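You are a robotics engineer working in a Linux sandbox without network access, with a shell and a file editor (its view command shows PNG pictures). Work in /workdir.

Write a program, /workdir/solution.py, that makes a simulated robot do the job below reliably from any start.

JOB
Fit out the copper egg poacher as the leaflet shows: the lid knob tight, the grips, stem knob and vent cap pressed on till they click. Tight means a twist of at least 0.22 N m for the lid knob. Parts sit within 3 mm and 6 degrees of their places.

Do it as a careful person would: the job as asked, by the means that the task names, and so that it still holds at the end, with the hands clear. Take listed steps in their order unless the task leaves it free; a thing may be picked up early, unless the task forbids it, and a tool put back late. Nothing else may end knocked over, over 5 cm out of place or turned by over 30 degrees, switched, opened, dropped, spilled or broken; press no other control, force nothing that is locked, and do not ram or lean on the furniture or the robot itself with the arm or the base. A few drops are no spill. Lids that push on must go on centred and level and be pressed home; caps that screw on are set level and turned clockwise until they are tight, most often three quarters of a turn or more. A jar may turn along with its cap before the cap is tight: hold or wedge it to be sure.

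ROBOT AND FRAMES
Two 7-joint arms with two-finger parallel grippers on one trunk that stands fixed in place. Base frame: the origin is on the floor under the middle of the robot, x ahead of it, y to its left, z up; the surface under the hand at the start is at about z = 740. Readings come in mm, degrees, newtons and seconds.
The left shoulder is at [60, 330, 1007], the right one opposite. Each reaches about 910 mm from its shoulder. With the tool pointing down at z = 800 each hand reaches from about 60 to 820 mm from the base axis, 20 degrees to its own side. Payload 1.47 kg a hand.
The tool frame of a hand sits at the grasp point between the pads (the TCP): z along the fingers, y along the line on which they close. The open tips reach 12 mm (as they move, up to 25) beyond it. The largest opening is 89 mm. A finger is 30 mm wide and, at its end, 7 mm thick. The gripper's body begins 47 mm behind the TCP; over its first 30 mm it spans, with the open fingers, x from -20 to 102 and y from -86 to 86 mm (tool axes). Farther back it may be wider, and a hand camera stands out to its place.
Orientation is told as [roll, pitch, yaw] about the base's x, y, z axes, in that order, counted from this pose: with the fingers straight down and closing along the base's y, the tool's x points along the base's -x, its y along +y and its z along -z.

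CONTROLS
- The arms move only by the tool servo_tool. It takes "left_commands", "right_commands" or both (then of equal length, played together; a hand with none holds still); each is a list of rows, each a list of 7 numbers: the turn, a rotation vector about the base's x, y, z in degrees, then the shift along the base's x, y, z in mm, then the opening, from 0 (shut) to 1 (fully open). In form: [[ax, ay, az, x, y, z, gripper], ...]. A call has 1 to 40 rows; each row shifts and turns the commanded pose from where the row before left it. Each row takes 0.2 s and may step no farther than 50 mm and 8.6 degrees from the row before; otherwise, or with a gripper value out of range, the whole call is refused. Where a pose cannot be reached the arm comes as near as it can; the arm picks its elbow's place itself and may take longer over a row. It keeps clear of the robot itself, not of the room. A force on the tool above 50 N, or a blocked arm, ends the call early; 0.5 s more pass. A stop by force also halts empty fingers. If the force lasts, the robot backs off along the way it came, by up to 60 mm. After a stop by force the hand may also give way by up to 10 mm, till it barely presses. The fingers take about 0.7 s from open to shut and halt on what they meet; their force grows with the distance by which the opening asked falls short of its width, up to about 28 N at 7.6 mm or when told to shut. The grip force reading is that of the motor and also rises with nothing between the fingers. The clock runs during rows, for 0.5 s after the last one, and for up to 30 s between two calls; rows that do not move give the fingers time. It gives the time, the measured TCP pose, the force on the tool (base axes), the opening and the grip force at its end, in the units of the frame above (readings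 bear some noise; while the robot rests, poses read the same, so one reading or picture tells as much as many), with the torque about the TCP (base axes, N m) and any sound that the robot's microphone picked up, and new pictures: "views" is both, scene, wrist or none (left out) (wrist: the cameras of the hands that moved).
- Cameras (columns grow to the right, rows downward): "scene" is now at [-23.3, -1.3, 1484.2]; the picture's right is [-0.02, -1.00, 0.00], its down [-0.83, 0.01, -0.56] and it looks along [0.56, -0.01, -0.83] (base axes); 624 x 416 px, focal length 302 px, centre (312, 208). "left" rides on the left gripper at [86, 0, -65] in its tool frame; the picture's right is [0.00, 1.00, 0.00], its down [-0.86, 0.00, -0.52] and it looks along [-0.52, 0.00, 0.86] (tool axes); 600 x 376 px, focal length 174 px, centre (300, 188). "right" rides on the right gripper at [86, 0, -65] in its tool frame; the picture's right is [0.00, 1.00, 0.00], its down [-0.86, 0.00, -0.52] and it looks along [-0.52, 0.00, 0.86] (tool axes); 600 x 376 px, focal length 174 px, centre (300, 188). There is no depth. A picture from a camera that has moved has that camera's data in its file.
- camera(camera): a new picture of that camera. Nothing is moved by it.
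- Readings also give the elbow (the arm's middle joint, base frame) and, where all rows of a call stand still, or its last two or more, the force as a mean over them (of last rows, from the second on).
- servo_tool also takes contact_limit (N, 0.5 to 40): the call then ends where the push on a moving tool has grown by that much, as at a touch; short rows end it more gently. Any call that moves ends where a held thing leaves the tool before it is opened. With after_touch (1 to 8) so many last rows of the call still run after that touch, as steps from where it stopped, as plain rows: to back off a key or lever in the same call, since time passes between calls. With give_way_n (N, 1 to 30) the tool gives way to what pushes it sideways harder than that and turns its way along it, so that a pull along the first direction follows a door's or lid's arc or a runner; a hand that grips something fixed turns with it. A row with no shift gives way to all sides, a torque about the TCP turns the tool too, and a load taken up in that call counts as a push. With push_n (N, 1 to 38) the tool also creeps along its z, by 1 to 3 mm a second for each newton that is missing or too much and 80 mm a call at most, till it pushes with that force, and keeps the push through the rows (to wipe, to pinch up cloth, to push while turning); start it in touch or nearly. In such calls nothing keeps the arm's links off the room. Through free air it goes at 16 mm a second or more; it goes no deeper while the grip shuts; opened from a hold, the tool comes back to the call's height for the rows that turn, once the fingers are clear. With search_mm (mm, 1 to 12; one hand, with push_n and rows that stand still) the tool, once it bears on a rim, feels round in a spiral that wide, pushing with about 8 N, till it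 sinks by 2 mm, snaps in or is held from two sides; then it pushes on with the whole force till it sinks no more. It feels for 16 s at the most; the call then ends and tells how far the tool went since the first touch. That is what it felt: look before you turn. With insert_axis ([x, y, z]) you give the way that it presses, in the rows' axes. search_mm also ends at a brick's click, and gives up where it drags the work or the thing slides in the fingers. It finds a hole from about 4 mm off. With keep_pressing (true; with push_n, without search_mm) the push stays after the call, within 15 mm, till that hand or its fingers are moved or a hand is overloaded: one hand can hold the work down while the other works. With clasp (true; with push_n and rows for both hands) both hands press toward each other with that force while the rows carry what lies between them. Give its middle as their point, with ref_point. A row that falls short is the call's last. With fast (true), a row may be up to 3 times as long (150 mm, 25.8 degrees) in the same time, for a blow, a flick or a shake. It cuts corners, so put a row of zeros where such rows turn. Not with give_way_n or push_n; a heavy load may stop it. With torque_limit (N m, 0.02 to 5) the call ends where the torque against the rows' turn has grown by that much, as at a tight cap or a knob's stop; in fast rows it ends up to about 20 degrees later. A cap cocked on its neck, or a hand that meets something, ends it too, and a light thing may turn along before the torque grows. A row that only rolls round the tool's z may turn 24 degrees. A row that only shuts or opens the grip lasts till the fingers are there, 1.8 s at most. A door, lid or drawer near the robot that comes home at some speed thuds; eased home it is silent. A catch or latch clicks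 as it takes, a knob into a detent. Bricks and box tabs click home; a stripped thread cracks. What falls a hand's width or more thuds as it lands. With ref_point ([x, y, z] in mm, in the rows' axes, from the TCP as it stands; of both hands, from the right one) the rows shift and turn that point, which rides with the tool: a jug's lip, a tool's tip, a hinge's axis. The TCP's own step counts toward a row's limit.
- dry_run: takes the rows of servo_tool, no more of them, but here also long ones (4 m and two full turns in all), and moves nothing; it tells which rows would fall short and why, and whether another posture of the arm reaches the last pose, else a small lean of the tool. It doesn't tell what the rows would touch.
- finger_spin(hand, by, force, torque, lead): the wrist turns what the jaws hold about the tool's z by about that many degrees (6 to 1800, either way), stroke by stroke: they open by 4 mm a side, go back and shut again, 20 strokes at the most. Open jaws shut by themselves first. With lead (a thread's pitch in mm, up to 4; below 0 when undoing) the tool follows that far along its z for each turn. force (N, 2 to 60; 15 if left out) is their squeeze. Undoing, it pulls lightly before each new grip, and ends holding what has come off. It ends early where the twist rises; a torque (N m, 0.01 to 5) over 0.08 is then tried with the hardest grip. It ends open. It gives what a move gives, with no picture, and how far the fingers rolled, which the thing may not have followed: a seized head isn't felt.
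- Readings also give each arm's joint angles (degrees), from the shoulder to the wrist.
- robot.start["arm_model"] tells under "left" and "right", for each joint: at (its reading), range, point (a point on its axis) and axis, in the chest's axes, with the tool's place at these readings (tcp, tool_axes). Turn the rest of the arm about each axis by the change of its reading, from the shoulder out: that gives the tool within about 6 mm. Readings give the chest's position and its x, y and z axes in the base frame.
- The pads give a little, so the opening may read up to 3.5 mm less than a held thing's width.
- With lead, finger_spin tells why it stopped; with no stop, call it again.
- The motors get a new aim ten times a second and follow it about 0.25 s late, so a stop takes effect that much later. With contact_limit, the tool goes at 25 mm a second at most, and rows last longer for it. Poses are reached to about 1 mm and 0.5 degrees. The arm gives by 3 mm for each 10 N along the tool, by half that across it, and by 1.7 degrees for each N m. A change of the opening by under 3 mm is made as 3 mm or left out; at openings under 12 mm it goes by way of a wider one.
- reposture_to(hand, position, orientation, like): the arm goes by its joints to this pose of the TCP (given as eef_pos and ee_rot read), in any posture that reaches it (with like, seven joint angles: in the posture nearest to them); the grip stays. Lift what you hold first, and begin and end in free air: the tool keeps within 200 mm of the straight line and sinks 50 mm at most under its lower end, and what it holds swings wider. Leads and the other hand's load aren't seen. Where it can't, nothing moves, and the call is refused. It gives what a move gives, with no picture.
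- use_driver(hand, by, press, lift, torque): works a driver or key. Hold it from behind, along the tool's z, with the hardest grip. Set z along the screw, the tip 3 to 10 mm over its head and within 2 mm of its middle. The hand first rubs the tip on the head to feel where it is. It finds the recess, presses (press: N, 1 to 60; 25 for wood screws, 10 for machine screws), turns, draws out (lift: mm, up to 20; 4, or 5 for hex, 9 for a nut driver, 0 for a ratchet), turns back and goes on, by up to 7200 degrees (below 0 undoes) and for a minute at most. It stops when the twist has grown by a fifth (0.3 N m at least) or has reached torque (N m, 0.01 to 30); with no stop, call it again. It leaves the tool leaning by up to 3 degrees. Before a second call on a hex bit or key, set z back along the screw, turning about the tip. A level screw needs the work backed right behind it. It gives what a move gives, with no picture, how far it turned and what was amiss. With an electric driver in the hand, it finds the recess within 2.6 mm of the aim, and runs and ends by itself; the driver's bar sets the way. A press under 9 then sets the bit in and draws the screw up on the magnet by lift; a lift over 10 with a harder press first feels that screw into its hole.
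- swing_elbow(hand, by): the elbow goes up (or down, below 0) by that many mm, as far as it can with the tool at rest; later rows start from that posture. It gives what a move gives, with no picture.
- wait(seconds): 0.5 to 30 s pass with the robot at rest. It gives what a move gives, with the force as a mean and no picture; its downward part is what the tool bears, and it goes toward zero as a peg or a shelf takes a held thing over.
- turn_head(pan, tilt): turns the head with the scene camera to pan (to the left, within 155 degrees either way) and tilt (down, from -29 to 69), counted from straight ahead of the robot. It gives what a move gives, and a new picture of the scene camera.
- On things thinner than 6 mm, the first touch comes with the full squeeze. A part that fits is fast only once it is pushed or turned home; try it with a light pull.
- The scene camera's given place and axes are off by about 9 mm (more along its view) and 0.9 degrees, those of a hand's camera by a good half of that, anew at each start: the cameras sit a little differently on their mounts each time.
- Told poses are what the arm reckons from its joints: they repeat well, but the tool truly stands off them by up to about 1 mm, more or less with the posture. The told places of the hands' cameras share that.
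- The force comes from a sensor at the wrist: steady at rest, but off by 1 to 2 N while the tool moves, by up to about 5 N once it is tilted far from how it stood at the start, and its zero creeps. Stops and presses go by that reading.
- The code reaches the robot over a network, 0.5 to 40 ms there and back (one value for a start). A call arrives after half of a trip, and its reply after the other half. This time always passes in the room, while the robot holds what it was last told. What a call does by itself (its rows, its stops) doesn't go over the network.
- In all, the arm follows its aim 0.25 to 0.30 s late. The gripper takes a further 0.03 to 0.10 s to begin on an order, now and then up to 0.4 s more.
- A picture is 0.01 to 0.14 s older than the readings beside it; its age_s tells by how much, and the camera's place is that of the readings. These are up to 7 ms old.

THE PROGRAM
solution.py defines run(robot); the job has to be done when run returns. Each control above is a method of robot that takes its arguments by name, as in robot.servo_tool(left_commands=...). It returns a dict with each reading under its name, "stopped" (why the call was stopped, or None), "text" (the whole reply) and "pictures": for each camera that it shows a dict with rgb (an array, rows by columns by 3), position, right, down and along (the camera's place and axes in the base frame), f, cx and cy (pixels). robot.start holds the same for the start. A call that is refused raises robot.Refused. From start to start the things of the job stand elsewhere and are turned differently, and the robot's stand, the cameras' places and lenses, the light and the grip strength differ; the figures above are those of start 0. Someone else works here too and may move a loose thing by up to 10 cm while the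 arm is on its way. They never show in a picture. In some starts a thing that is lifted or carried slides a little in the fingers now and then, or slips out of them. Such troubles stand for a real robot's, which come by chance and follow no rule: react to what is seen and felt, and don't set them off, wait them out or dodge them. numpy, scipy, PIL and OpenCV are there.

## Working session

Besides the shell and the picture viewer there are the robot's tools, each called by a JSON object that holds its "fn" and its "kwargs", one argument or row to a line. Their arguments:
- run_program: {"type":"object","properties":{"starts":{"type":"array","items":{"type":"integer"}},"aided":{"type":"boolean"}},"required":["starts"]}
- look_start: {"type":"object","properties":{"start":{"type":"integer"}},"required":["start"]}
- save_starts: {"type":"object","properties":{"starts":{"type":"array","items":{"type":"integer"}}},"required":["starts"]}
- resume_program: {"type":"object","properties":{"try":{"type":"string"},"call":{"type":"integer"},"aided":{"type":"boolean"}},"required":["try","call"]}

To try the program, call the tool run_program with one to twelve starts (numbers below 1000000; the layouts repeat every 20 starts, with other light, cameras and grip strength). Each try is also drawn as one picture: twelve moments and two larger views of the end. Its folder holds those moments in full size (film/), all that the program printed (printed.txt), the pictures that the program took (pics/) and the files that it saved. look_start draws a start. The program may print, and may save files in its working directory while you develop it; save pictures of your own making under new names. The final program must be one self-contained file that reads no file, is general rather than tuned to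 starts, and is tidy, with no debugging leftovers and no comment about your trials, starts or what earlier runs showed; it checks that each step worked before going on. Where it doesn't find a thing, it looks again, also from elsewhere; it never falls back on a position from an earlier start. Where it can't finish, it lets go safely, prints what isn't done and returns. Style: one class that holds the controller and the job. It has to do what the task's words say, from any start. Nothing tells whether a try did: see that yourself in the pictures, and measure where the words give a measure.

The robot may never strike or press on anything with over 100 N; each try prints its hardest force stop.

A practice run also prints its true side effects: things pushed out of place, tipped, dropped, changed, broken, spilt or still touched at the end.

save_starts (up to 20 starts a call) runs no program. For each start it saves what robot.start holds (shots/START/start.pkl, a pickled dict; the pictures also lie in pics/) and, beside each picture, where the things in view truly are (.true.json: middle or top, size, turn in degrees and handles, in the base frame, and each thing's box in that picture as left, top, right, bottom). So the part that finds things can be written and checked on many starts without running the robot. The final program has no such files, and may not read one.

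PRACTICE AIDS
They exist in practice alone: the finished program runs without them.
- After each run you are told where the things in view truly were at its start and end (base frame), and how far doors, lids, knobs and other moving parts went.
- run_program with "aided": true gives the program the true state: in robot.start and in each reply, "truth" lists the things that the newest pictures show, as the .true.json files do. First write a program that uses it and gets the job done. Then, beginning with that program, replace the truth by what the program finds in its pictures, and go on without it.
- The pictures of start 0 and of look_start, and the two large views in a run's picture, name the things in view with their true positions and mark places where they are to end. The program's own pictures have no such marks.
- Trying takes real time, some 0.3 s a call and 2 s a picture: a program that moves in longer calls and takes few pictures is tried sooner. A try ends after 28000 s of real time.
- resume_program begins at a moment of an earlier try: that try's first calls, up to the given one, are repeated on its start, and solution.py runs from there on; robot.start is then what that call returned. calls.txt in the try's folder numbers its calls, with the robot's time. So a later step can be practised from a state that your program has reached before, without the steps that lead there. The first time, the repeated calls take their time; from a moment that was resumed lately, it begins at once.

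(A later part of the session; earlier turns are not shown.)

```bash
cd /workdir; wc -l src/*; ls w; cat src/00_head.py src/10_motion.py
```

```text
   324 src/00_head.py
   313 src/10_motion.py
   208 src/20_vision.py
   297 src/30_survey.py
   217 src/35_hunt.py
   235 src/40_plan.py
   414 src/50_work.py
  2008 total
R.pkl
_res.py
a.png
b.png
ba1.py
ba2.py
base.py
base2.py
dev_collect.py
dev_k.py
dev_log.py
dev_m.py
dev_s.py
dev_t.py
dev_truth.py
dev_x.py
drops.pkl
e.py
e1.py
e2.py
e3.py
e4.py
ed.py
g1.py
g2.npy
g2.py
g3.py
g4.py
g5.py
g6.py
geo.py
h1.py
h2.pkl
h2.py
h3.py
h4.py
j1.py
j2.py
j3.py
kin.py
lay.py
m0.png
m1.png
m2.png
m3.png
mk.sh
mount4.pkl
mounts.pkl
mounts0.pkl
mounts6.pkl
o.png
o1.txt
o2.txt
off.py
ov.py
p.sh
prof
res.sh
shape.py
shelf.pkl
show.py
st.py
t.py
t2.py
"""Fits out the copper egg poacher as its leaflet shows.

Lengths are in mm and angles in degrees, in the robot's base frame.  A thing's
pose is (x, y, z of its underside, yaw); that of a part that doesn't stand on
the table goes on with its tilt, as a rotation vector about x and y.
"""
import contextlib
import itertools
import math
from types import SimpleNamespace as Record

import cv2
import numpy as np
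from scipy.ndimage import gaussian_filter1d, map_coordinates
from scipy.spatial.transform import Rotation

SIDES = {"left": 1, "right": -1}
TABLE = 740.0
FULL_OPEN = 88.8
UP = np.array([0.0, 0.0, 1.0])
FINGERS_DOWN = np.diag([-1.0, 1.0, -1.0])
PLUMB = (0.0, 0.0)


def wrap(angle, period=360.0):
    return (angle + period / 2) % period - period / 2


def heading(angle):
    return np.array([math.cos(math.radians(angle)), math.sin(math.radians(angle)), 0.0])


def bearing(vector):
    return math.degrees(math.atan2(vector[1], vector[0]))


def apart(a, b):
    return math.hypot(a[0] - b[0], a[1] - b[1])


def tool_axes(yaw, lean=PLUMB):
    """The axes of a hand that leans: by a pitch about the line on which it closes, and by a slope of that line."""
    return Rotation.from_euler("yxz", [*lean, yaw], degrees=True).as_matrix() @ FINGERS_DOWN


def attitude(pose):
    """A thing's axes, as columns."""
    c, s, _ = heading(pose[3])
    turn = np.array([[c, -s, 0], [s, c, 0], [0, 0, 1]])
    return turn if len(pose) == 4 else cv2.Rodrigues(np.radians([pose[4], pose[5], 0.0]))[0] @ turn


def tilted_pose(place, axes):
    """The pose of a thing at a place, with these axes."""
    tilt = math.degrees(math.acos(np.clip(axes[2, 2], -1, 1))) * heading(bearing(axes[:, 2]) + 90)[:2]
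    return np.r_[place, bearing(attitude([0, 0, 0, 0, *tilt]).T @ axes[:, 0]), tilt]


def tilt_of(pose):
    return np.linalg.norm(pose[4:])


def placed(points, pose):
    """Points of a thing's own frame in the base frame."""
    return np.asarray(points, float) @ attitude(pose).T + pose[:3]


def within(frame, local):
    """A pose that is given in a thing's own frame, in the base frame."""
    return np.r_[placed(local[:3], frame), frame[3] + local[3]]


def relative(frame, pose):
    return within([0, 0, 0, -frame[3]], pose - [*frame[:3], 0])


def without(things, *others):
    return [thing for thing in things if not any(thing is other for other in others)]


def loose_thing(what, pose):
    return Record(kind=what, pose=pose, base=None, shuns=None, sightings=[], shapes=what.body + what.marks)


def loss_of(what, near=None):
    """A part to be looked for near a place, or near a pose that also tells how it may lie."""
    return Record(kind=what, near=near, axis=UP if near is None or len(near) < 6 else attitude(near)[:, 2])


def standing(thing):
    return len(thing.pose) == 4


def raised(pose):
    return pose[2] > TABLE + 5


def posts_of(thing):
    """Upright cylinders (x, y, top, radius) that cover a thing, however it lies."""
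    posts, axis = thing.kind.posts, attitude(thing.pose)[:, 2]
    middles, halves, radii = placed(posts[:, :3] * [1, 1, 0.5], thing.pose), posts[:, 2] / 2, posts[:, 3]
    slant = math.hypot(*axis[:2])
    return np.c_[middles[:, :2], middles[:, 2] + halves * abs(axis[2]) + radii * slant, radii + halves * slant]


def gaps_to(posts, points):
    """How far each point is from each upright cylinder."""
    offset = points[..., None, :] - posts[:, :3]
    return np.maximum(np.hypot(offset[..., 0], offset[..., 1]) - posts[:, 3], offset[..., 2])


def middle_of(thing):
    return placed(thing.kind.spot[0] * UP, thing.pose)


def top_of(thing):
    return np.r_[thing.pose[:2], posts_of(thing)[:, 2].max()]


def fingertip(opening):
    """How far the fingertips reach beyond the TCP: the linkage swings them forward as it shuts."""
    return math.sqrt(55 ** 2 - (opening / 2 - 9) ** 2) - 30


def hand_outline(opening, spacing=30.0):
    """Points on the outside of a hand, in its tool frame."""
    def span(low, high):
        return np.linspace(low, high, math.ceil((high - low) / spacing) + 1)

    finger = [(0, 0), (0, 7), (7, 7), (15, 7), (16, 13), (23, 13), (30, 13), (38, 21), (47, 31), (56, 41), (75, 41)]
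    fingers = [(x, side * (opening / 2 + out), fingertip(opening) - back)
               for side in (-1, 1) for back, out in finger for x in span(-16, 16)]
    return np.vstack([fingers, box(span(-20, 102), span(-46, 46), [-47]), box((-42, 30, 106), (-50, 0, 50), (-80, -130)),
                      rings((50, -190), (50, -260), count=8)])


def held_as(grasp, tcp):
    """How a part sits in the fingers that shut on it there, in the tool's frame; leeway is how far it could slide."""
    thing, tool, posts = grasp.thing, tool_axes(grasp.yaw, grasp.lean), grasp.thing.kind.posts
    offset, axes = (thing.pose[:3] - tcp) @ tool * [1, 0, 1], tool.T @ attitude(thing.pose)
    hull = np.vstack([rings((radius, 0), (radius, top), at=(x, y), count=24) for x, y, top, radius in posts])
    hull = offset + hull @ axes.T
    return Record(thing=thing, grasp=grasp, width=grasp.width, offset=offset, axes=axes, clicked=False, engaged=False,
                  outline=hull, leeway=np.clip(fingertip(grasp.width) - hull[:, 2].min(), 7, 20),
                  discs=np.c_[offset + posts[:, :3] * [1, 1, 0] @ axes.T, posts[:, 3]])


@contextlib.contextmanager
def shunning(grasp):
    """Leaves a part to the other hand if this one fails to get to it."""
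    grasp.thing.shuns = grasp.hand
    yield
    grasp.thing.shuns = None


def righting(up):
    """The pitch that best rights a part whose axis points this way in the hand, and the tilt that is left."""
    if abs(up[1]) > 0.2:
        return 0.0, 150.0
    needed = math.degrees(math.atan2(up[0], -up[2]))
    pitch = float(np.clip(needed, -34, 60))
    return pitch, abs(needed - pitch)


def ramp(values, zero, one):
    return np.clip((values - zero) / (one - zero), 0.0, 1.0)


def best_change(misfits, damping, scale, swell=0.5):
    """The change of some values that brings most misfits (in pixels) near zero, and the misfits then.

    Blur makes all edges look a little farther out or in, which is allowed for up to swell.
    """
    now = misfits(np.zeros(len(damping)))
    slopes = np.array([misfits(step) - now for step in 0.01 * np.eye(len(damping))]).T / 0.01
    left, bias = now, 0.0
    for width in scale * np.array([8, 4, 3, 2, 1.5, 1, 1, 1, 1, 1]):
        weights = 1 / (1 + (left / width) ** 2)
        weighted = slopes.T * weights
        change = np.linalg.solve(weighted @ slopes + np.diag(np.square(damping)), -weighted @ (now - bias))
        bias = np.clip(np.average(now + slopes @ change, weights=weights), -swell, swell)
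        left = now + slopes @ change - bias
    return change, left


def rings(*circles, at=(0.0, 0.0), count=72):
    """Points on level circles, each given by its radius and height."""
    a = np.linspace(0, 2 * math.pi, count, endpoint=False)
    return np.vstack([np.c_[at[0] + r * np.cos(a), at[1] + r * np.sin(a), np.full(count, z)] for r, z in circles])


def rounded(radius, top, bevel):
    """The circles of a cylinder's rounded upper edge."""
    return [(radius - bevel * (1 - math.cos(a)), top - bevel * (1 - math.sin(a))) for a in np.radians([0, 30, 60, 90])]


def box(xs, ys, zs):
    return np.array([(x, y, z) for x in xs for y in ys for z in zs], float)


def outline(colour, points, hole=False):
    """A convex piece of a thing whose edge shows in a picture where that colour ends."""
    return Record(colour=colour, points=points, hole=hole)


def kind(name, colour, spot, posts, body=(), marks=(), signs=(), solid=None, bores=(), period=0, count=1):
    """What a sort of thing looks like.

    spot: a height, and the radii of a ring of its colour and of a ring around it.
    posts: upright cylinders (x, y, top, radius) that cover it.
    body, marks: its outlines that don't, and that do, show how it is turned.
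    signs: a colour, points where it should be strong and points where it should be weak.
    solid: its outlines from all sides, where those above only hold from above.
    bores: the holes (x, y) in its underside, where nothing else tells that from its top.
    """
    solid = solid or [*body, *marks]
    return Record(name=name, colour=colour, spot=spot, posts=np.array(posts, float), body=list(body),
                  marks=list(marks), signs=signs, solid=solid, bores=bores, period=period, count=count,
                  points=np.vstack([shape.points for shape in solid]))


LUG, LUG_TOP, VENT = 112.0, 54.0, 42.0
PAN_BORE, PAN_FLOOR = 84.0, 4.0
HOLES = [48.2 * heading(a) for a in (45, 135, 225, 315)]
GRIP_SHAPE = np.vstack([rings((3, 0.3), (4.9, 4.5), *rounded(4.9, 12.3, 1.8), at=(x, y), count=12)
                        for x in (-8.8, 8.8) for y in (-22.8, 22.8)])
TAB_EDGES = np.array([np.linspace((25, y, 28), (25, y, 41), 8) for y in (-7, 7)]
                     + [np.linspace((23.5, y, 41.7), (26.5, y, 41.7), 8) for y in (-7, 7)]
                     + [np.linspace((x, -7, 41.7), (x, 7, 41.7), 8) for x in (23.5, 26.5)])
LEAFLET = Record(width=420.0, top=262.0, depth=195.0, lean=math.radians(30), margin=5.0)
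SHEET = np.array([(z * math.tan(LEAFLET.lean), side * LEAFLET.width / 2, z)
                  for side, z in ((-1, 0), (1, 0), (1, LEAFLET.top), (-1, LEAFLET.top))])

PAN = kind("pan", "grey", (66, 0, 86, 98, 107),
           [(0, 0, 66, 93)] + [(x, y, 69, 19) for x in (-LUG, LUG) for y in (-15, 15)],
           body=[outline("grey", rings((92, 65.8), (92, 64.5)))],
           marks=[outline("grey", box((86.5 * s, 123 * s), (-23.5, 23.5), (52.8, 53.5))) for s in (-1, 1)],
           signs=("grey", box((-118, -108, 108, 118), range(-21, 22, 6), [54]),
                  box((-112, 112), (-36, -28, 28, 36), [54])), period=180)
GRIP = kind("side grip", "black", (12, 0, 12, 35, 42), [(0, y, 15, 18) for y in (-14, 0, 14)],
            marks=[outline("black", GRIP_SHAPE)],
            signs=("black", box((-10, 0, 10), (-25, -19, 19, 25), [10]), box((-20, 20), (-20, -10, 10, 20), [10])),
            bores=[(0, -15), (0, 15)], period=180, count=2)
RACK = kind("rack", "grey", (2, 0, 80, 88, 98), [(0, 0, 2, 84), (0, 0, 24, 7)],
            body=[outline("grey", rings((83.6, 1), (83.6, 2)))],
            marks=[outline("grey", rings((24.6, 1), at=hole, count=48), hole=True) for hole in HOLES],
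            signs=("grey", np.vstack([rings((28, 2), at=hole, count=12) for hole in HOLES]),
                   np.vstack([rings((21, 2), at=hole, count=12) for hole in HOLES])), period=90)
STEM_KNOB = kind("stem knob", "blue", (9, 0, 8, 15, 21), [(0, 0, 14, 10)],
                 body=[outline("blue", rings((10, 0), *rounded(10, 14, 3)))], bores=[(0, 0)])
CUP = kind("egg cup", "grey", (24, 0, 26, 33, 40), [(0, 0, 26, 28), (25, 0, 42, 8)],
           body=[outline("grey", rings((28.1, 24.8), (28.1, 25.6)))],
           marks=[outline("light", box((23.5, 26.5), (-7, 7), [42]))],
           signs=("light", box([25], range(-6, 7, 2), [42]), box([25], range(-6, 7, 2), (27, 30))),
           solid=[outline("cream", rings((28.1, 24), (28.1, 25.6))), outline("cream", rings((18.2, 0.5), (23.6, 24))),
                  outline(None, rings((21.7, 25.6))), outline(None, box((23.5, 26.5), (-7, 7), (25.6, 41.5)))],
           period=360, count=4)
LID = kind("lid", "copper", (12, 15, 75, 97, 106),
           [(0, 0, 10, 92), (0, 0, 18, 75), (0, 0, 24, 50), (0, 0, 44, 7), (VENT, 0, 31, 4)],
           body=[outline("grey", rings((91.5, 8.1))), outline("copper", rings((82.4, 8.8)))],
           marks=[outline("steel", rings((3, 22), (3, 30.5), at=(VENT, 0), count=24))],
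           signs=("steel", rings((1.5, 30), (1, 26), at=(VENT, 0), count=6), rings((9, 24), at=(VENT, 0), count=12)),
           period=360)
COLLAR = kind("collar", "yellow", (8, 10, 19, 26, 32), [(0, 0, 9, 21)],
              body=[outline("yellow", rings((20.8, 0), (20.8, 8.5)))])
LID_KNOB = kind("lid knob", "black", (20, 0, 15, 25, 32), [(0, 0, 26, 17)],
                body=[outline("black", rings((11.5, 0), (16.9, 14.2), *rounded(16.9, 25.3, 2.7)))],
                solid=[outline("black", rings((10, 9), (16.9, 14.2), *rounded(16.9, 25.3, 2.7))),
                       outline("black", rings((11.5, 0), (9.5, 9)))])
VENT_CAP = kind("vent cap", "red", (9, 0, 6, 13, 19), [(0, 0, 14, 8)],
                body=[outline("red", rings((7.4, 0), *rounded(7.4, 13.7, 2.7)))], bores=[(0, 0)])
KINDS = (PAN, LID, RACK, CUP, GRIP, LID_KNOB, COLLAR, STEM_KNOB, VENT_CAP)


def hold(width, tips, turn=None, out=0.0):
    """The way to hold a part while it is fitted.

    tips: the height of the fingertips on it.
    turn: of the hand against the part, or None for any.
    out: how far along the part's x the fingers are from its middle.
    """
    return Record(width=width, turn=turn, point=np.array([out, 0.0, tips]))


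def pinch(width, height, span, across=None, out=0.0):
    """A place where a part can be pinched however it lies.

    span: how far the faces that the fingers meet reach up and down from that height.
    across: the axis of the part along which the fingers shut, or None for any square to its z.
    """
    return Record(width=width, span=span, across=across, point=np.array([out, 0.0, height]))


def step(what, base, places, held, pinches, entry, rest, fixing=None, seated=None):
    """A step of the leaflet.

    places: where the parts go, in the frame of the base that takes them.
    entry, rest: how far above its place a part first can touch anything, and where a light push leaves it.
    seated: its outlines that show once it is in place.
    """
    return Record(kind=what, base=base, places=np.array(places, float), hold=held, pinches=pinches, entry=entry,
                  rest=rest, fixing=fixing, seated=seated or what.body + what.marks)


STEPS = (
    step(GRIP, PAN, [(LUG, 0, LUG_TOP, 0), (-LUG, 0, LUG_TOP, 0)], hold(56.2, 2, turn=0),
         [pinch(56.2, 6.5, 5, across=1), pinch(28, 6.5, 5, across=0)], 9, 0.8, "press"),
    step(RACK, PAN, [(0, 0, 42, 0)], hold(12.9, 4), [pinch(12.9, 8.5, 6)], 26, 0,
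         seated=[outline(None, rings((24.6, 2), at=hole, count=48)) for hole in HOLES]),
    step(STEM_KNOB, RACK, [(0, 0, 16, 0)], hold(19.5, 2.3), [pinch(19.5, 6.8, 4.5)], 9, 1.1, "press"),
    step(CUP, RACK, [(*hole[:2], -21.4, bearing(hole)) for hole in HOLES], hold(14, 29, turn=0, out=18),
< truncated lines 385-459 >
...ts - arm.at)):
            points.append(turn @ point + shift)
            axes.append(turn @ axis)
            bend = np.eye(3) + math.sin(angle) * cross + (1 - math.cos(angle)) * cross @ cross
            shift = shift + turn @ (point - bend @ point)
            turn = turn @ bend
        return turn @ arm.tcp + shift, turn @ arm.tool, np.array(points), np.array(axes)

    def posture(self, hand, place, yaw, lean=PLUMB, roll_limit=162.0):
        """Joint angles for a pose with the elbow straight up, or None if it isn't well within reach."""
        arm, side, goal = self.arms[hand], SIDES[hand], tool_axes(yaw, lean)
        azimuth = bearing(place - arm.point[0])
        joints = np.array([-side * azimuth, 0, 0, 130, 0, 45, wrap(side * (yaw - azimuth) - 180)])
        moving = [0, 1, 3, 4, 5, 6]
        for _ in range(25):
            tcp, tool, points, axes = self.forward(hand, joints)
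            error = np.r_[place - tcp, 150 * np.cross(tool.T, goal.T).sum(0)]
            if np.abs(error).max() < 0.03:
                joints[6] = wrap(joints[6])
                allowed = np.all((joints >= arm.range[:, 0]) & (joints <= arm.range[:, 1]))
                easy = 38 <= joints[3] <= 177 and joints[5] > 12 and abs(joints[6]) <= roll_limit
                return joints if allowed and easy else None
            jacobian = np.radians(np.vstack([np.cross(axes, tcp - points).T, 300 * axes.T]))[:, moving]
            change = np.linalg.solve(jacobian.T @ jacobian + 1e-3 * np.eye(6), jacobian.T @ error)
            joints[moving] += change * min(1.0, 25 / np.abs(change).max())
        return None

    # ----------------------------------------------------------------- clearance

    def links(self, hand, joints):
        """Spheres (x, y, z, radius) that cover an arm from its foot to its hand."""
        tcp, tool, points, _ = self.forward(hand, joints)
        foot = np.r_[points[0][:2], TABLE]
        chain = [(foot, points[0], 70), (points[0], points[3], 75), (points[3], points[5], 60),
                 (points[6], tcp + tool @ [25, 0, -50], 90)]
        return np.array([np.r_[a + share * (b - a), radius]
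                         for a, b, radius in chain for share in np.linspace(0, 1, 6)])

    def posts(self, skip=()):
        """Upright cylinders (x, y, top, radius) that cover the things on the table, and what may be one."""
        return np.vstack([[0, 0, 0, 0], *map(posts_of, without(self.things, *skip)), *self.suspects])

    def room(self, points, skip=()):
        """How far each point is from the leaflet and from the things on the table."""
        pans = without(self.fitted(PAN), *skip)
        gaps = gaps_to(self.posts([*skip, *pans]), points).min(-1)
        for pan in pans:
            outside, inward = gaps_to(posts_of(pan), points), points - pan.pose[:3]
            hollow = np.minimum(PAN_BORE - np.hypot(inward[..., 0], inward[..., 1]), inward[..., 2] - PAN_FLOOR)
            gaps = np.minimum(gaps, np.minimum(np.maximum(outside[..., 0], hollow), outside[..., 1:].min(-1)))
        if self.leaflet is not None:
            offset = points - self.leaflet[:3]
            behind, across = offset @ heading(self.leaflet[3]), offset @ heading(self.leaflet[3] + 90)
            before = offset[..., 2] * math.sin(LEAFLET.lean) - behind * math.cos(LEAFLET.lean)
            outside = [np.abs(across) - LEAFLET.width / 2, offset[..., 2] - LEAFLET.top, before, behind - LEAFLET.depth]
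            gaps = np.minimum(gaps, np.max(outside, 0) - LEAFLET.margin)
        return gaps

    def clearance(self, hand, joints, opening=None, skip=(), load=None):
        """The least gap between an arm, with what it holds or is to hold, and everything else.

        With an opening it tells of a planned pose, for which the other arm will be parked.
        """
        tcp, tool, _, _ = self.forward(hand, joints)
        points = hand_outline(self.width(hand) if opening is None else opening)
        load = load or self.held[hand]
        if load is not None:
            points, skip = np.vstack([points, load.outline]), (*skip, load.thing)
        points = tcp + points @ tool.T
        own = self.links(hand, joints)
        other = next(self.links(name, self.joints(name) if opening is None else self.parking[name])
                     for name in SIDES if name != hand)
        spheres = np.vstack([own[:6], other])
        to_arms = np.linalg.norm(points[:, None] - spheres[:, :3], axis=2) - spheres[:, 3]
        between = np.linalg.norm(own[6:18, None, :3] - other[:, :3], axis=2) - own[6:18, 3:] - other[:, 3]
        forearm = self.room(own[12:18, :3], skip) - own[12:18, 3]
        return min(self.room(points, skip).min(), to_arms.min(), between.min(), forearm.min())

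    # -------------------------------------------------------------------- motion

    def note(self, hand, reply, aim=None):
        """Takes in the reply to a move, and whether the hand still has what it held."""
        self.now = reply
        self.aim[hand] = self.tcp(hand) if aim is None or reply["stopped"] else aim
        load = self.held[hand]
        if load is not None:
            load.clicked |= any(line.startswith("heard") and ("snap" in line or "click" in line)
                                for line in reply["text"].splitlines())
            if not load.clicked and (self.width(hand) < 3 or "left the tool" in (reply["stopped"] or "")):
                self.lose(hand)
            if not load.clicked and self.width(hand) < load.width - 4:
                load.width = self.width(hand)
                raise RuntimeError(f"the {load.thing.kind.name} slid in the {hand} hand")
        return reply["stopped"]

    def lose(self, hand):
        load, self.held[hand] = self.held[hand], None
        if not load.engaged:
            self.forget(load.thing, self.tcp(hand))
        self.set_opening(hand, load.grasp.width + 12)
        self.servo(hand, 40 * UP)
        raise RuntimeError(f"the {load.thing.kind.name} slipped out of the {hand} hand")

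    def play(self, hand, moves, **options):
        """Plays rows of a turn and a shift; tells why the hand stopped, if it did."""
        grip = min(1.0, self.opening[hand] / FULL_OPEN)
        reply = self.robot.servo_tool(**{hand + "_commands": [move + [grip] for move in moves.tolist()]}, **options)
        return self.note(hand, reply, None if "push_n" in options else self.aim[hand] + moves[:, 3:].sum(0))

    def servo(self, hand, shift=(0, 0, 0), turn=0.0, stride=15.0, pace=8.0, rest=0, **options):
        """Shifts a hand and turns it about the vertical in even rows, which some rows at rest may follow."""
        count = min(40 - rest, max(1, math.ceil(np.linalg.norm(shift) / stride), math.ceil(abs(turn) / pace)))
        return self.play(hand, np.array([np.r_[0, 0, turn, shift] / count] * count + [np.zeros(6)] * rest), **options)

    def feel_to(self, hand, place):
        """Goes slowly to a place, and stops at the first light touch."""
        shift = place - self.aim[hand]
        return self.servo(hand, shift, stride=max(1.0, np.linalg.norm(shift) / 24), contact_limit=3.5)

    def set_opening(self, hand, opening):
        if opening != self.opening[hand]:
            self.opening[hand] = opening
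            self.servo(hand)

    def swing(self, hand, joints):
        """Goes to a posture by the joints."""
        tcp, tool, _, _ = self.forward(hand, joints)
        orientation = Rotation.from_matrix(tool @ FINGERS_DOWN).as_euler("xyz", degrees=True)
        reply = self.robot.reposture_to(hand=hand, position=tcp.tolist(), orientation=orientation.tolist(),
                                        like=joints.tolist())
        if self.note(hand, reply, tcp):
            raise RuntimeError(f"the {hand} arm was stopped: {reply['stopped']}")

    def way_is_clear(self, hand, stations):
        """Whether the arm keeps its distance all along a chain of postures."""
        first, last = (self.clearance(hand, stations[i]) for i in (0, -1))
        start, goal = (self.forward(hand, stations[i])[0] for i in (0, -1))
        for a, b in zip(stations, stations[1:]):
            length = np.linalg.norm(self.forward(hand, a)[0] - self.forward(hand, b)[0])
            for share in np.linspace(0, 1, 3 + int(length / 25 + abs(a[6] - b[6]) / 15))[1:]:
                joints = a + share * (b - a)
                tcp = self.forward(hand, joints)[0]
                needed = min(18.0, first - 2 + apart(tcp, start) / 4, last - 2 + apart(tcp, goal) / 4)
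                if self.clearance(hand, joints) < needed or tcp[2] < min(start[2], goal[2]) - 10:
                    return False
        return True

    def travel(self, hand, place, yaw, lean=PLUMB):
        """Goes through free air to a pose, by the lowest way that is clear."""
        goal = self.posture(hand, place, yaw, lean, roll_limit=172)
        if goal is None:
            raise RuntimeError(f"the {hand} hand can't reach {np.round(place)}")
        here, start, shoulder = self.tcp(hand), self.joints(hand), self.arms[hand].point[0]

        def station(over, height, like, reach):
            """The posture at a height over a point, drawn within the arm's reach."""
            azimuth = bearing(over - shoulder)
            spot = shoulder + np.clip(apart(over, shoulder), 230, reach) * heading(azimuth)
            joints = self.posture(hand, np.r_[spot[:2], height], azimuth + 180)
            return None if joints is None else np.r_[joints[:6], like[6]]

        def routes():
            yield []
            for height in (820, 850, 880, 910, 940, 980, 1080):
                for reach in (720, 660, 560, 430):
                    rise = station(here, max(height, here[2]), start, reach)
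                    fall = station(place, max(height, place[2]), goal, reach)
                    yield from ([rise], [fall], [rise, fall])

        for route in routes():
            if all(joints is not None for joints in route) and self.way_is_clear(hand, [start, *route, goal]):
                for joints in route:
                    if np.abs(joints - self.joints(hand)).max() > 1 and np.abs(joints - goal).max() > 1:
                        self.swing(hand, joints)
                self.swing(hand, goal)
                return
        raise RuntimeError(f"there is no clear way for the {hand} hand")

    def skim(self, load, path):
        """The lowest heights at which a hand and its load pass safely over everything along a path of stances."""
        shape = np.vstack([np.pad(np.vstack([hand_outline(load.width), load.outline]), ((0, 0), (0, 1))), load.discs])
        posts, heights = self.posts([load.thing]), []
        for stance in path:
            points = shape[:, :3] @ tool_axes(stance[3], stance[4:]).T
            gaps = np.linalg.norm(points[:, None, :2] + stance[:2] - posts[:, :2], axis=2) - shape[:, 3:] - posts[:, 3]
            tops = np.where(gaps < 20, posts[:, 2], TABLE).max(1)
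            heights.append((tops - points[:, 2]).max() + load.leeway + 5)
        heights[-1] = max(heights[-1], path[-1, 2])
        along = np.r_[0, np.cumsum(np.linalg.norm(np.diff(path, axis=0) * [1, 1, 0, 1, 1, 1], axis=1))]
        return (np.array(heights) - np.maximum(np.abs(along - along[:, None]) - 15, 0)).max(1)

    def can_follow(self, hand, load, path):
        """Whether an arm can take a load along a path of stances, without a leap of its joints or a touch."""
        before = None
        for stance in path:
            joints = self.posture(hand, stance[:3], stance[3], stance[4:], roll_limit=173)
            if (joints is None or before is not None and np.abs(joints - before).max() > 25
                    or self.clearance(hand, joints, load.width, load=load) <= 6):
                return False
            before = joints
        return True

    def sweep(self, hand, load, start, end):
        """Rows that take a load from one stance to over another and keep it low, or None if no such way is clear."""
        first, last = (self.posture(hand, each[:3], each[3], each[4:], roll_limit=173) for each in (start, end))
        if first is None or last is None:
            return None
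        shoulder, shares = self.arms[hand].point[0], np.linspace(0, 1, 31)
        azimuth = bearing(start[:3] - shoulder)
        arc = wrap(bearing(end[:3] - shoulder) - azimuth)
        yaw = start[3] + arc + SIDES[hand] * (last[6] - first[6])
        end = np.r_[end[:3], yaw + wrap(end[3] - yaw), end[4:]]
        radii, ways = np.linspace(apart(start, shoulder), apart(end, shoulder), len(shares)), []
        for bend in (0, 50, -50, 100, 170):
            path = np.linspace(start, end, len(shares))
            bent = np.clip(radii - bend * np.sin(math.pi * shares), min(NEAREST, *radii), max(FARTHEST, *radii))
            path[:, :2] = shoulder[:2] + bent[:, None] * [heading(azimuth + share * arc)[:2] for share in shares]
            path[:, 2] = self.skim(load, path)
            steps = np.diff(path, axis=0)
            rows = np.maximum(np.linalg.norm(steps[:, :3], axis=1) / 40, np.abs(steps[:, 3:]).sum(1) / 8)
            ways.append((rows @ (path[1:, 2] - start[2] + 20), path, np.r_[0, np.cumsum(rows + 1e-6)]))
        for _, path, clock in sorted(ways, key=lambda way: way[0]):
            if self.can_follow(hand, load, path[1:-1]):
                ticks = np.linspace(0, clock[-1], math.ceil(clock[-1]) + 1)
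                rise = np.linspace(start, path[0], math.ceil(abs(start[2] - path[0, 2]) / 40) + 1)
                stances = np.vstack([rise, np.transpose([np.interp(ticks, clock, part) for part in path.T])])
                turns = Rotation.from_euler("yxz", stances[:, [4, 5, 3]], degrees=True)
                return np.c_[(turns[1:] * turns[:-1].inv()).as_rotvec(degrees=True), np.diff(stances[:, :3], axis=0)]
        return None

    def carry(self, hand, place, yaw, lean=PLUMB):
        """Takes a part to a pose in one low sweep; failing that, it lifts it clear and goes by the joints."""
        load, start = self.held[hand], self.stance(hand)
        moves = self.sweep(hand, load, start, np.r_[place, yaw, lean])
        if moves is None:
            self.servo(hand, (self.skim(load, start[None])[0] + 15 - start[2]) * UP, stride=8)
            self.travel(hand, place, yaw, lean)
            return
        for first in range(0, len(moves), 40):
            if self.play(hand, moves[first:first + 40]):
                raise RuntimeError(f"the {hand} arm was stopped: {self.now['stopped']}")
        self.servo(hand, place - self.aim[hand], stride=4, contact_limit=4)

    def park(self, hand):
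        """Takes an arm out of the way of the other one and of the head camera."""
        place = self.forward(hand, self.parking[hand])[0]
        if np.linalg.norm(self.tcp(hand) - place) > 20:
            self.travel(hand, place, 120 * SIDES[hand])

    def make_way_for(self, hand):
        self.park("left" if hand == "right" else "right")
```

```bash
cd /workdir; cat src/20_vision.py
```

```text
    # ------------------------------------------------------------------ pictures

    def snap(self, camera):
        return self.develop(camera, self.robot.camera(camera=camera)["pictures"][camera])

    def develop(self, camera, picture):
        """A picture with its camera, its colours against the table's, and the part that the hand hides."""
        left, _, right = np.linalg.svd([picture["right"], picture["down"], picture["along"]])
        view = Record(camera=camera, rgb=picture["rgb"].astype(np.float32), f=picture["f"], axes=left @ right,
                      origin=np.array(picture["position"], float),
                      centre=np.array([picture["cx"], picture["cy"]]) - 0.5)
        view.open = np.ones(view.rgb.shape[:2], np.uint8)
        if camera in SIDES:
            self.mask_hand(view)
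        logs = np.log(cv2.GaussianBlur(view.rgb, (0, 0), 0.7) + 8)
        pixels, seen = self.pixels(view, box(range(150, 900, 10), range(-600, 600, 10), [TABLE]))
        samples = logs[tuple(pixels[seen].round().astype(int).T[::-1])]
        bluish = samples[(samples[:, 2] - samples[:, 0] > 0.13) & (samples[:, 2] - samples[:, 1] > 0.05)]
        if len(bluish) >= 60 or camera not in self.table_colour:
            self.table_colour[camera] = np.median(np.c_[bluish[:, ::2] - bluish[:, 1:2], bluish[:, 1]], 0)
        red, blue, light = (logs[..., 0] - logs[..., 1], logs[..., 2] - logs[..., 1], logs[..., 1])
        red, blue, light = (values - float(usual) for values, usual in zip((red, blue, light), self.table_colour[camera]))
        warm = red - blue
        vivid = ramp(warm, 0.6, 0.9)
        hue = np.degrees(np.arctan2(-blue - 0.1, red - 0.1))
        grey = ramp(warm, 0.08, 0.24) * (1 - vivid)
        view.colours = {
            "light": light,
            "table": 1 - ramp(np.maximum(np.abs(warm + 0.03) - 0.03, np.abs(red + blue)), 0.1, 0.22),
            "grey": grey,
            "cream": ramp(-blue, 0.08, 0.33) * (1 - vivid),
            "black": np.maximum(0.5 * grey, ramp(light, -0.4, -1.1)) * ramp(warm, 0.7, 0.45),
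            "steel": 1 - vivid,
            "white": ramp(warm, 0.08, 0.24) * ramp(light, 0.0, 0.35),
            "blue": ramp(-warm, 0.15, 0.5),
            "red": vivid * ramp(hue, 30, 18),
            "copper": vivid * ramp(hue, 15, 27) * ramp(hue, 66, 56),
            "yellow": vivid * ramp(hue, 52, 64),
        }
        return view

    def mask_hand(self, view):
        hand = view.camera
        half, tip = self.width(hand) / 2, fingertip(self.width(hand))
        pieces = [piece * [1, side, 1] for side in (-1, 1) for piece in (
            box((-15, 15), (half, half + 13), (tip, tip - 38)),
            np.vstack([box((-18, 18), (half - 2, half + 22), [tip - 34]), box((-22, 22), (5, half + 44), [-50])]))]
        if self.held[hand] is not None:
            pieces.append(self.held[hand].outline)
        margin = 3 if self.mounts[hand].any() else 18
        for piece in pieces:
            hull = cv2.convexHull(self.project(view, self.tcp(hand) + piece @ self.axes(hand).T).astype(np.int32))
            cv2.fillConvexPoly(view.open, hull, 0)
            cv2.polylines(view.open, [hull], True, 0, 2 * margin)

    def lens(self, view, change=()):
        """Where a camera truly is and how it is turned, given how it sits on its mount and a change of that."""
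        mount = self.mounts[view.camera] + np.pad(change, (0, 6 - len(change)))
        return view.origin + mount[:3] @ view.axes, cv2.Rodrigues(np.radians(mount[3:]))[0] @ view.axes

    def project(self, view, points, change=()):
        origin, axes = self.lens(view, change)
        local = (points - origin) @ axes.T
        return view.centre + view.f * local[..., :2] / np.maximum(local[..., 2:], 1.0)

    def under(self, view, pixels):
        """The points of the table's plane that these pixels show."""
        origin, axes = self.lens(view)
        rays = (pixels - view.centre) / view.f @ axes[:2] + axes[2]
        return origin + rays * (TABLE - origin[2]) / np.minimum(rays[..., 2:], -0.1)

    def pixels(self, view, points):
        """Where points fall in a picture, and which of them it shows, at not too flat an angle."""
        pixels, rays = self.project(view, points), view.origin - points
        return pixels, self.shown(view.open, pixels) & (rays[..., 2] > 0.48 * np.linalg.norm(rays, axis=-1))

    @staticmethod
    def shown(mask, pixels):
        corner = np.array(mask.shape[::-1]) - 4
        columns, rows = np.moveaxis(np.clip(pixels, 0, corner).astype(int), -1, 0)
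        return np.all((pixels > 3) & (pixels < corner), -1) & (mask[rows, columns] > 0)

    @staticmethod
    def sample(image, pixels):
        return map_coordinates(image, [pixels[..., 1], pixels[..., 0]], order=1, mode="nearest")

    # --------------------------------------------------------------- model fitting

    def trace(self, view, shape, pose, others=()):
        """Points round a shape's outline in a picture: in its own frame, in pixels, and their normals."""
        corners = self.project(view, placed(shape.points, pose))
        hull = cv2.convexHull(corners.astype(np.float32), returnPoints=False)[:, 0]
        sides = corners[np.roll(hull, -1)] - corners[hull]
        lengths = np.maximum(np.linalg.norm(sides, axis=1), 1e-9)
        along = np.linspace(0, lengths.sum(), int(np.clip(lengths.sum() / 1.5, 16, 240)), endpoint=False)
        side = np.searchsorted(np.cumsum(lengths), along, side="right")
        share = ((along - np.cumsum(lengths)[side]) / lengths[side] + 1)[:, None]
        points = shape.points[hull[side]] * (1 - share) + shape.points[np.roll(hull, -1)[side]] * share
        pixels, keep = self.pixels(view, placed(points, pose))
        normals = (sides / lengths[:, None])[side] @ [[0, -1], [1, 0]]
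        for other in others:
            if other is not shape and other.colour == shape.colour and not (other.hole or shape.hole):
                cover = cv2.convexHull(self.project(view, placed(other.points, pose)).astype(np.float32))[:, 0]
                outward = (np.roll(cover, -1, 0) - cover) @ [[0, -1], [1, 0]]
                outward /= np.maximum(np.linalg.norm(outward, axis=1), 1e-9)[:, None]
                keep &= (pixels @ outward.T - (cover * outward).sum(1)).max(1) > 1.0
        return points[keep], pixels[keep], normals[keep] * (-1 if shape.hole else 1)

    def match(self, view, shapes, pose, window):
        """Pairs the outlines of a thing with the nearest edges in a picture."""
        offsets = np.arange(-window - 3, window + 3.01, 0.25)
        pairs, sought = [(np.zeros((0, 3)), np.zeros((0, 2)), np.zeros((0, 2)))], 0
        for shape in shapes:
            points, pixels, normals = self.trace(view, shape, pose, shapes)
            if not len(points):
                continue
            across = pixels[:, None] + offsets[:, None] * normals[:, None]
            profile = np.stack([self.sample(view.rgb[..., c], across) for c in range(3)], -1)
            slope = 4 * gaussian_filter1d(profile, 2.5, axis=1, order=1)
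            each = np.arange(len(points))
            if shape.colour is None:
                steep = np.linalg.norm(slope, axis=-1) * (np.abs(offsets) <= window)
                good = steep.max(1) > 3
            else:
                fall = -4 * gaussian_filter1d(self.sample(view.colours[shape.colour], across), 3, axis=1, order=1)
                border = 12 + fall[:, 12:-12].argmax(1)
                good = fall[each, border] > 0.12
                contrast = profile[each, border + 8] - profile[each, border - 5]
                steep = np.maximum(np.einsum("ijc,ic->ij", slope, contrast), 0)
                steep[np.abs(offsets - offsets[border][:, None]) > 2] = 0
            peak = np.clip(steep.argmax(1), 1, len(offsets) - 2)
            before, top, after = (steep[each, peak + k] for k in (-1, 0, 1))
            good &= (before > 0) & (after > 0)
            offset = offsets[peak] + 0.125 * (before - after) / np.minimum(before - 2 * top + after, -1e-6)
            pairs.append((points[good], normals[good], (pixels + offset[:, None] * normals)[good]))
            sought += len(points)
        points, normals, edges = (np.vstack(column) for column in zip(*pairs))
        return Record(view=view, points=points, normals=normals, edges=edges, sought=sought)

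    def misfit(self, match, pose, change=()):
        return ((self.project(match.view, placed(match.points, pose), change) - match.edges) * match.normals).sum(1)

    def fit(self, views, shapes, pose, windows=(4, 2, 1.5), free=(1, 1, 0, 1), align=False):
        """Moves a thing's model onto its edges; gives the pose and the share of the outline that bears it out.

        With align, pictures from opposite sides are also brought to agree, by a shift of the camera on its mount.
        """
        pose, size = np.array(pose, float), len(pose)
        free = np.r_[np.pad(free, (0, size - len(free))), [align and len(views) > 1] * 3].astype(float)
        origins, score = [view.origin for view in views], 0.0
        for window in windows:
            matches = [self.match(view, shapes, pose, window) for view in views]
            if sum(len(match.points) for match in matches) < 8:
                score = 0.0
                break
            change, left = best_change(
                lambda change: np.concatenate([self.misfit(match, pose + (free * change)[:size], (free * change)[size:])
                                               for match in matches]),
                [0.05, 0.05, 0.15] + [0.05] * (size - 3) + [0.5, 0.5, 1.0], 0.2 * window)
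            pose = pose + (free * change)[:size]
            for view in views:
                view.origin = view.origin + (free * change)[size:] @ view.axes
            score = np.sum(np.abs(left) < 0.8) / max(sum(match.sought for match in matches), 16)
        if score < 0.4 or np.linalg.norm(views[0].origin - origins[0]) > 7:
            for view, origin in zip(views, origins):
                view.origin = origin
            return pose, min(score, 0.4)
        return pose, score

    def find_turn(self, views, what, pose):
        """Tries all turns of a thing for the one at which its signs stand out best."""
        colour, strong, weak = what.signs
        yaws = np.arange(0.0, what.period, 3.0)
        points = np.array([placed(np.vstack([strong, weak]), np.r_[pose[:3], yaw]) for yaw in yaws])
        evidence = np.zeros(len(yaws))
        for view in views:
            pixels, seen = self.pixels(view, points)
            values = self.sample(view.colours[colour], pixels) * seen
            means = [values[:, part].sum(1) / np.maximum(seen[:, part].sum(1), 1)
                     for part in (slice(len(strong)), slice(len(strong), None))]
            evidence += (means[0] - means[1]) * seen.mean(1) ** 2
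        return np.r_[pose[:3], yaws[evidence.argmax()]]

    def find_tab(self, views, pose):
        """Tries all turns of a cup for the one at which the edges of its tab show best, be they light or dark."""
        poses = pose + np.arange(0, 360, 1.5)[:, None] * np.eye(len(pose))[3]
        points, evidence = np.array([placed(TAB_EDGES, each) for each in poses]), 0.0
        for view in views:
            down, right = np.gradient(cv2.GaussianBlur(view.colours["light"], (0, 0), 0.6))
            steps = (right + 1j * down) ** 2 / (right ** 2 + down ** 2 + 0.03 ** 2) * view.open
            pixels = self.project(view, points)
            spans = (pixels[..., -1, :] - pixels[..., 0, :]) @ [1, -1j]
            along = self.sample(steps, pixels[..., 1:-1, :]).mean(-1) * spans ** 2 / (np.abs(spans) + 1e-6)
            evidence -= along.real @ [1, 1, 1, 1, 0.5, 0.5]
        return poses[gaussian_filter1d(evidence, 1, mode="wrap").argmax()]

    def locate(self, views, what, pose, lift=False, align=False):
        """The pose of a thing that lies about there, turned any way."""
        windows = (9, 4, 2, 1.5) if what.spot[2] > 50 else (5, 3, 2, 1.5)
        if what.body:
            pose, score = self.fit(views, what.body, pose, windows[:2], (1, 1, lift, 0), align)
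            if score < 0.25:
                return pose, score
            windows = windows[1:]
        if what.period:
            pose = self.find_turn(views, what, pose)
        return self.fit(views, what.body + what.marks, pose, windows, (1, 1, lift, what.period > 0), align)
```

```bash
cd /workdir; tail -n 30 src/00_head.py; sed -n 1,62p src/10_motion.py
```

```text
    """A step of the leaflet.

    places: where the parts go, in the frame of the base that takes them.
    entry, rest: how far above its place a part first can touch anything, and where a light push leaves it.
    seated: its outlines that show once it is in place.
    """
    return Record(kind=what, base=base, places=np.array(places, float), hold=held, pinches=pinches, entry=entry,
                  rest=rest, fixing=fixing, seated=seated or what.body + what.marks)


STEPS = (
    step(GRIP, PAN, [(LUG, 0, LUG_TOP, 0), (-LUG, 0, LUG_TOP, 0)], hold(56.2, 2, turn=0),
         [pinch(56.2, 6.5, 5, across=1), pinch(28, 6.5, 5, across=0)], 9, 0.8, "press"),
    step(RACK, PAN, [(0, 0, 42, 0)], hold(12.9, 4), [pinch(12.9, 8.5, 6)], 26, 0,
         seated=[outline(None, rings((24.6, 2), at=hole, count=48)) for hole in HOLES]),
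    step(STEM_KNOB, RACK, [(0, 0, 16, 0)], hold(19.5, 2.3), [pinch(19.5, 6.8, 4.5)], 9, 1.1, "press"),
    step(CUP, RACK, [(*hole[:2], -21.4, bearing(hole)) for hole in HOLES], hold(14, 29, turn=0, out=18),
         [pinch(55.5, 25.2, 0), pinch(14, 35, 6, across=1, out=25)], 48, 0,
         seated=[outline(None, rings((28.1, 25.6))), outline(None, rings((21.7, 25.6)), hole=True)]),
    step(LID, PAN, [(0, 0, 60, 0), (0, 0, 60, 180)], hold(14, 25), [pinch(14, 30.5, 5)], 14, 0,
         seated=LID.body[1:] + LID.marks),
    step(COLLAR, LID, [(0, 0, 23.8, 0)], hold(41.7, 2), [pinch(41.7, 6.5, 2)], 21, 0),
    step(LID_KNOB, LID, [(0, 0, 33, 0)], hold(33.5, 10), [pinch(33.5, 19, 4)], 11, 3.8, "screw"),
    step(VENT_CAP, LID, [(VENT, 0, 24.3, 0)], hold(14.6, 2), [pinch(14.6, 6.8, 4.5)], 8, 1.2, "press"),
)
STEP_OF = {each.kind.name: each for each in STEPS}
TIGHT, PITCH = 0.29, 1.1
NEAREST, FARTHEST = 245.0, 685.0


class PoacherJob:
    """The controller of the robot and the job."""

    def __init__(self, robot):
        self.robot = robot
        self.now = robot.start
        self.arms = {hand: self.read_arm(hand) for hand in SIDES}
        self.aim = {hand: self.tcp(hand) for hand in SIDES}
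        self.opening = {hand: FULL_OPEN for hand in SIDES}
        self.parking = {hand: self.posture(hand, self.arms[hand].point[0] + [240, 70 * side, 70], 120 * side)
                        for hand, side in SIDES.items()}
        self.mounts = {camera: np.zeros(6) for camera in ("scene", *SIDES)}
        self.things, self.lost, self.suspects = [], [], []
        self.table = self.leaflet = None
        self.chance, self.setbacks, self.refits, self.shaken = np.random.default_rng(0), 0, 0, False
        self.table_colour = {}
        self.held = {hand: None for hand in SIDES}

    # ------------------------------------------------------------------ readings

    def tcp(self, hand):
        return np.array(self.now[hand + "_eef_pos"], float)

    def yaw(self, hand):
        return self.now[hand + "_ee_rot"][2]

    def axes(self, hand):
        return Rotation.from_euler("xyz", self.now[hand + "_ee_rot"], degrees=True).as_matrix() @ FINGERS_DOWN

    def stance(self, hand):
        """The place that a hand is told to be at, its yaw and its lean."""
        pitch, slope, yaw = Rotation.from_matrix(self.axes(hand) @ FINGERS_DOWN).as_euler("yxz", degrees=True)
        return np.r_[self.aim[hand], yaw, round(pitch), round(slope)]

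    def width(self, hand):
        return self.now[hand + "_grip_width"]

    def push(self, hand):
        return self.now[hand + "_wrist_force"][2]

    def twist(self, hand):
        return self.now[hand + "_torque"][2]

    def joints(self, hand):
        return np.array(self.now[hand + "_joint angles"], float)

    # ---------------------------------------------------------------- kinematics

    def read_arm(self, hand):
        model = self.robot.start["arm_model"][hand]
        chest = np.array(self.robot.start["chest position"])
        axis = np.array(model["axis"])
        axis /= np.linalg.norm(axis, axis=1)[:, None]
        return Record(at=np.array(model["at"]), axis=axis, point=np.array(model["point"]) + chest,
                      cross=np.array([np.cross(np.eye(3), a) for a in axis]), range=np.array(model["range"]),
                      tcp=np.array(model["tcp"]) + chest, tool=np.array(model["tool_axes"]).T)

    def forward(self, hand, joints):
        """The TCP, the tool's axes, and a point and the axis of each joint."""
        arm = self.arms[hand]
        turn, shift, points, axes = np.eye(3), np.zeros(3), [], []
        for axis, point, cross, angle in zip(arm.axis, arm.point, arm.cross, np.radians(joints - arm.at)):
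```

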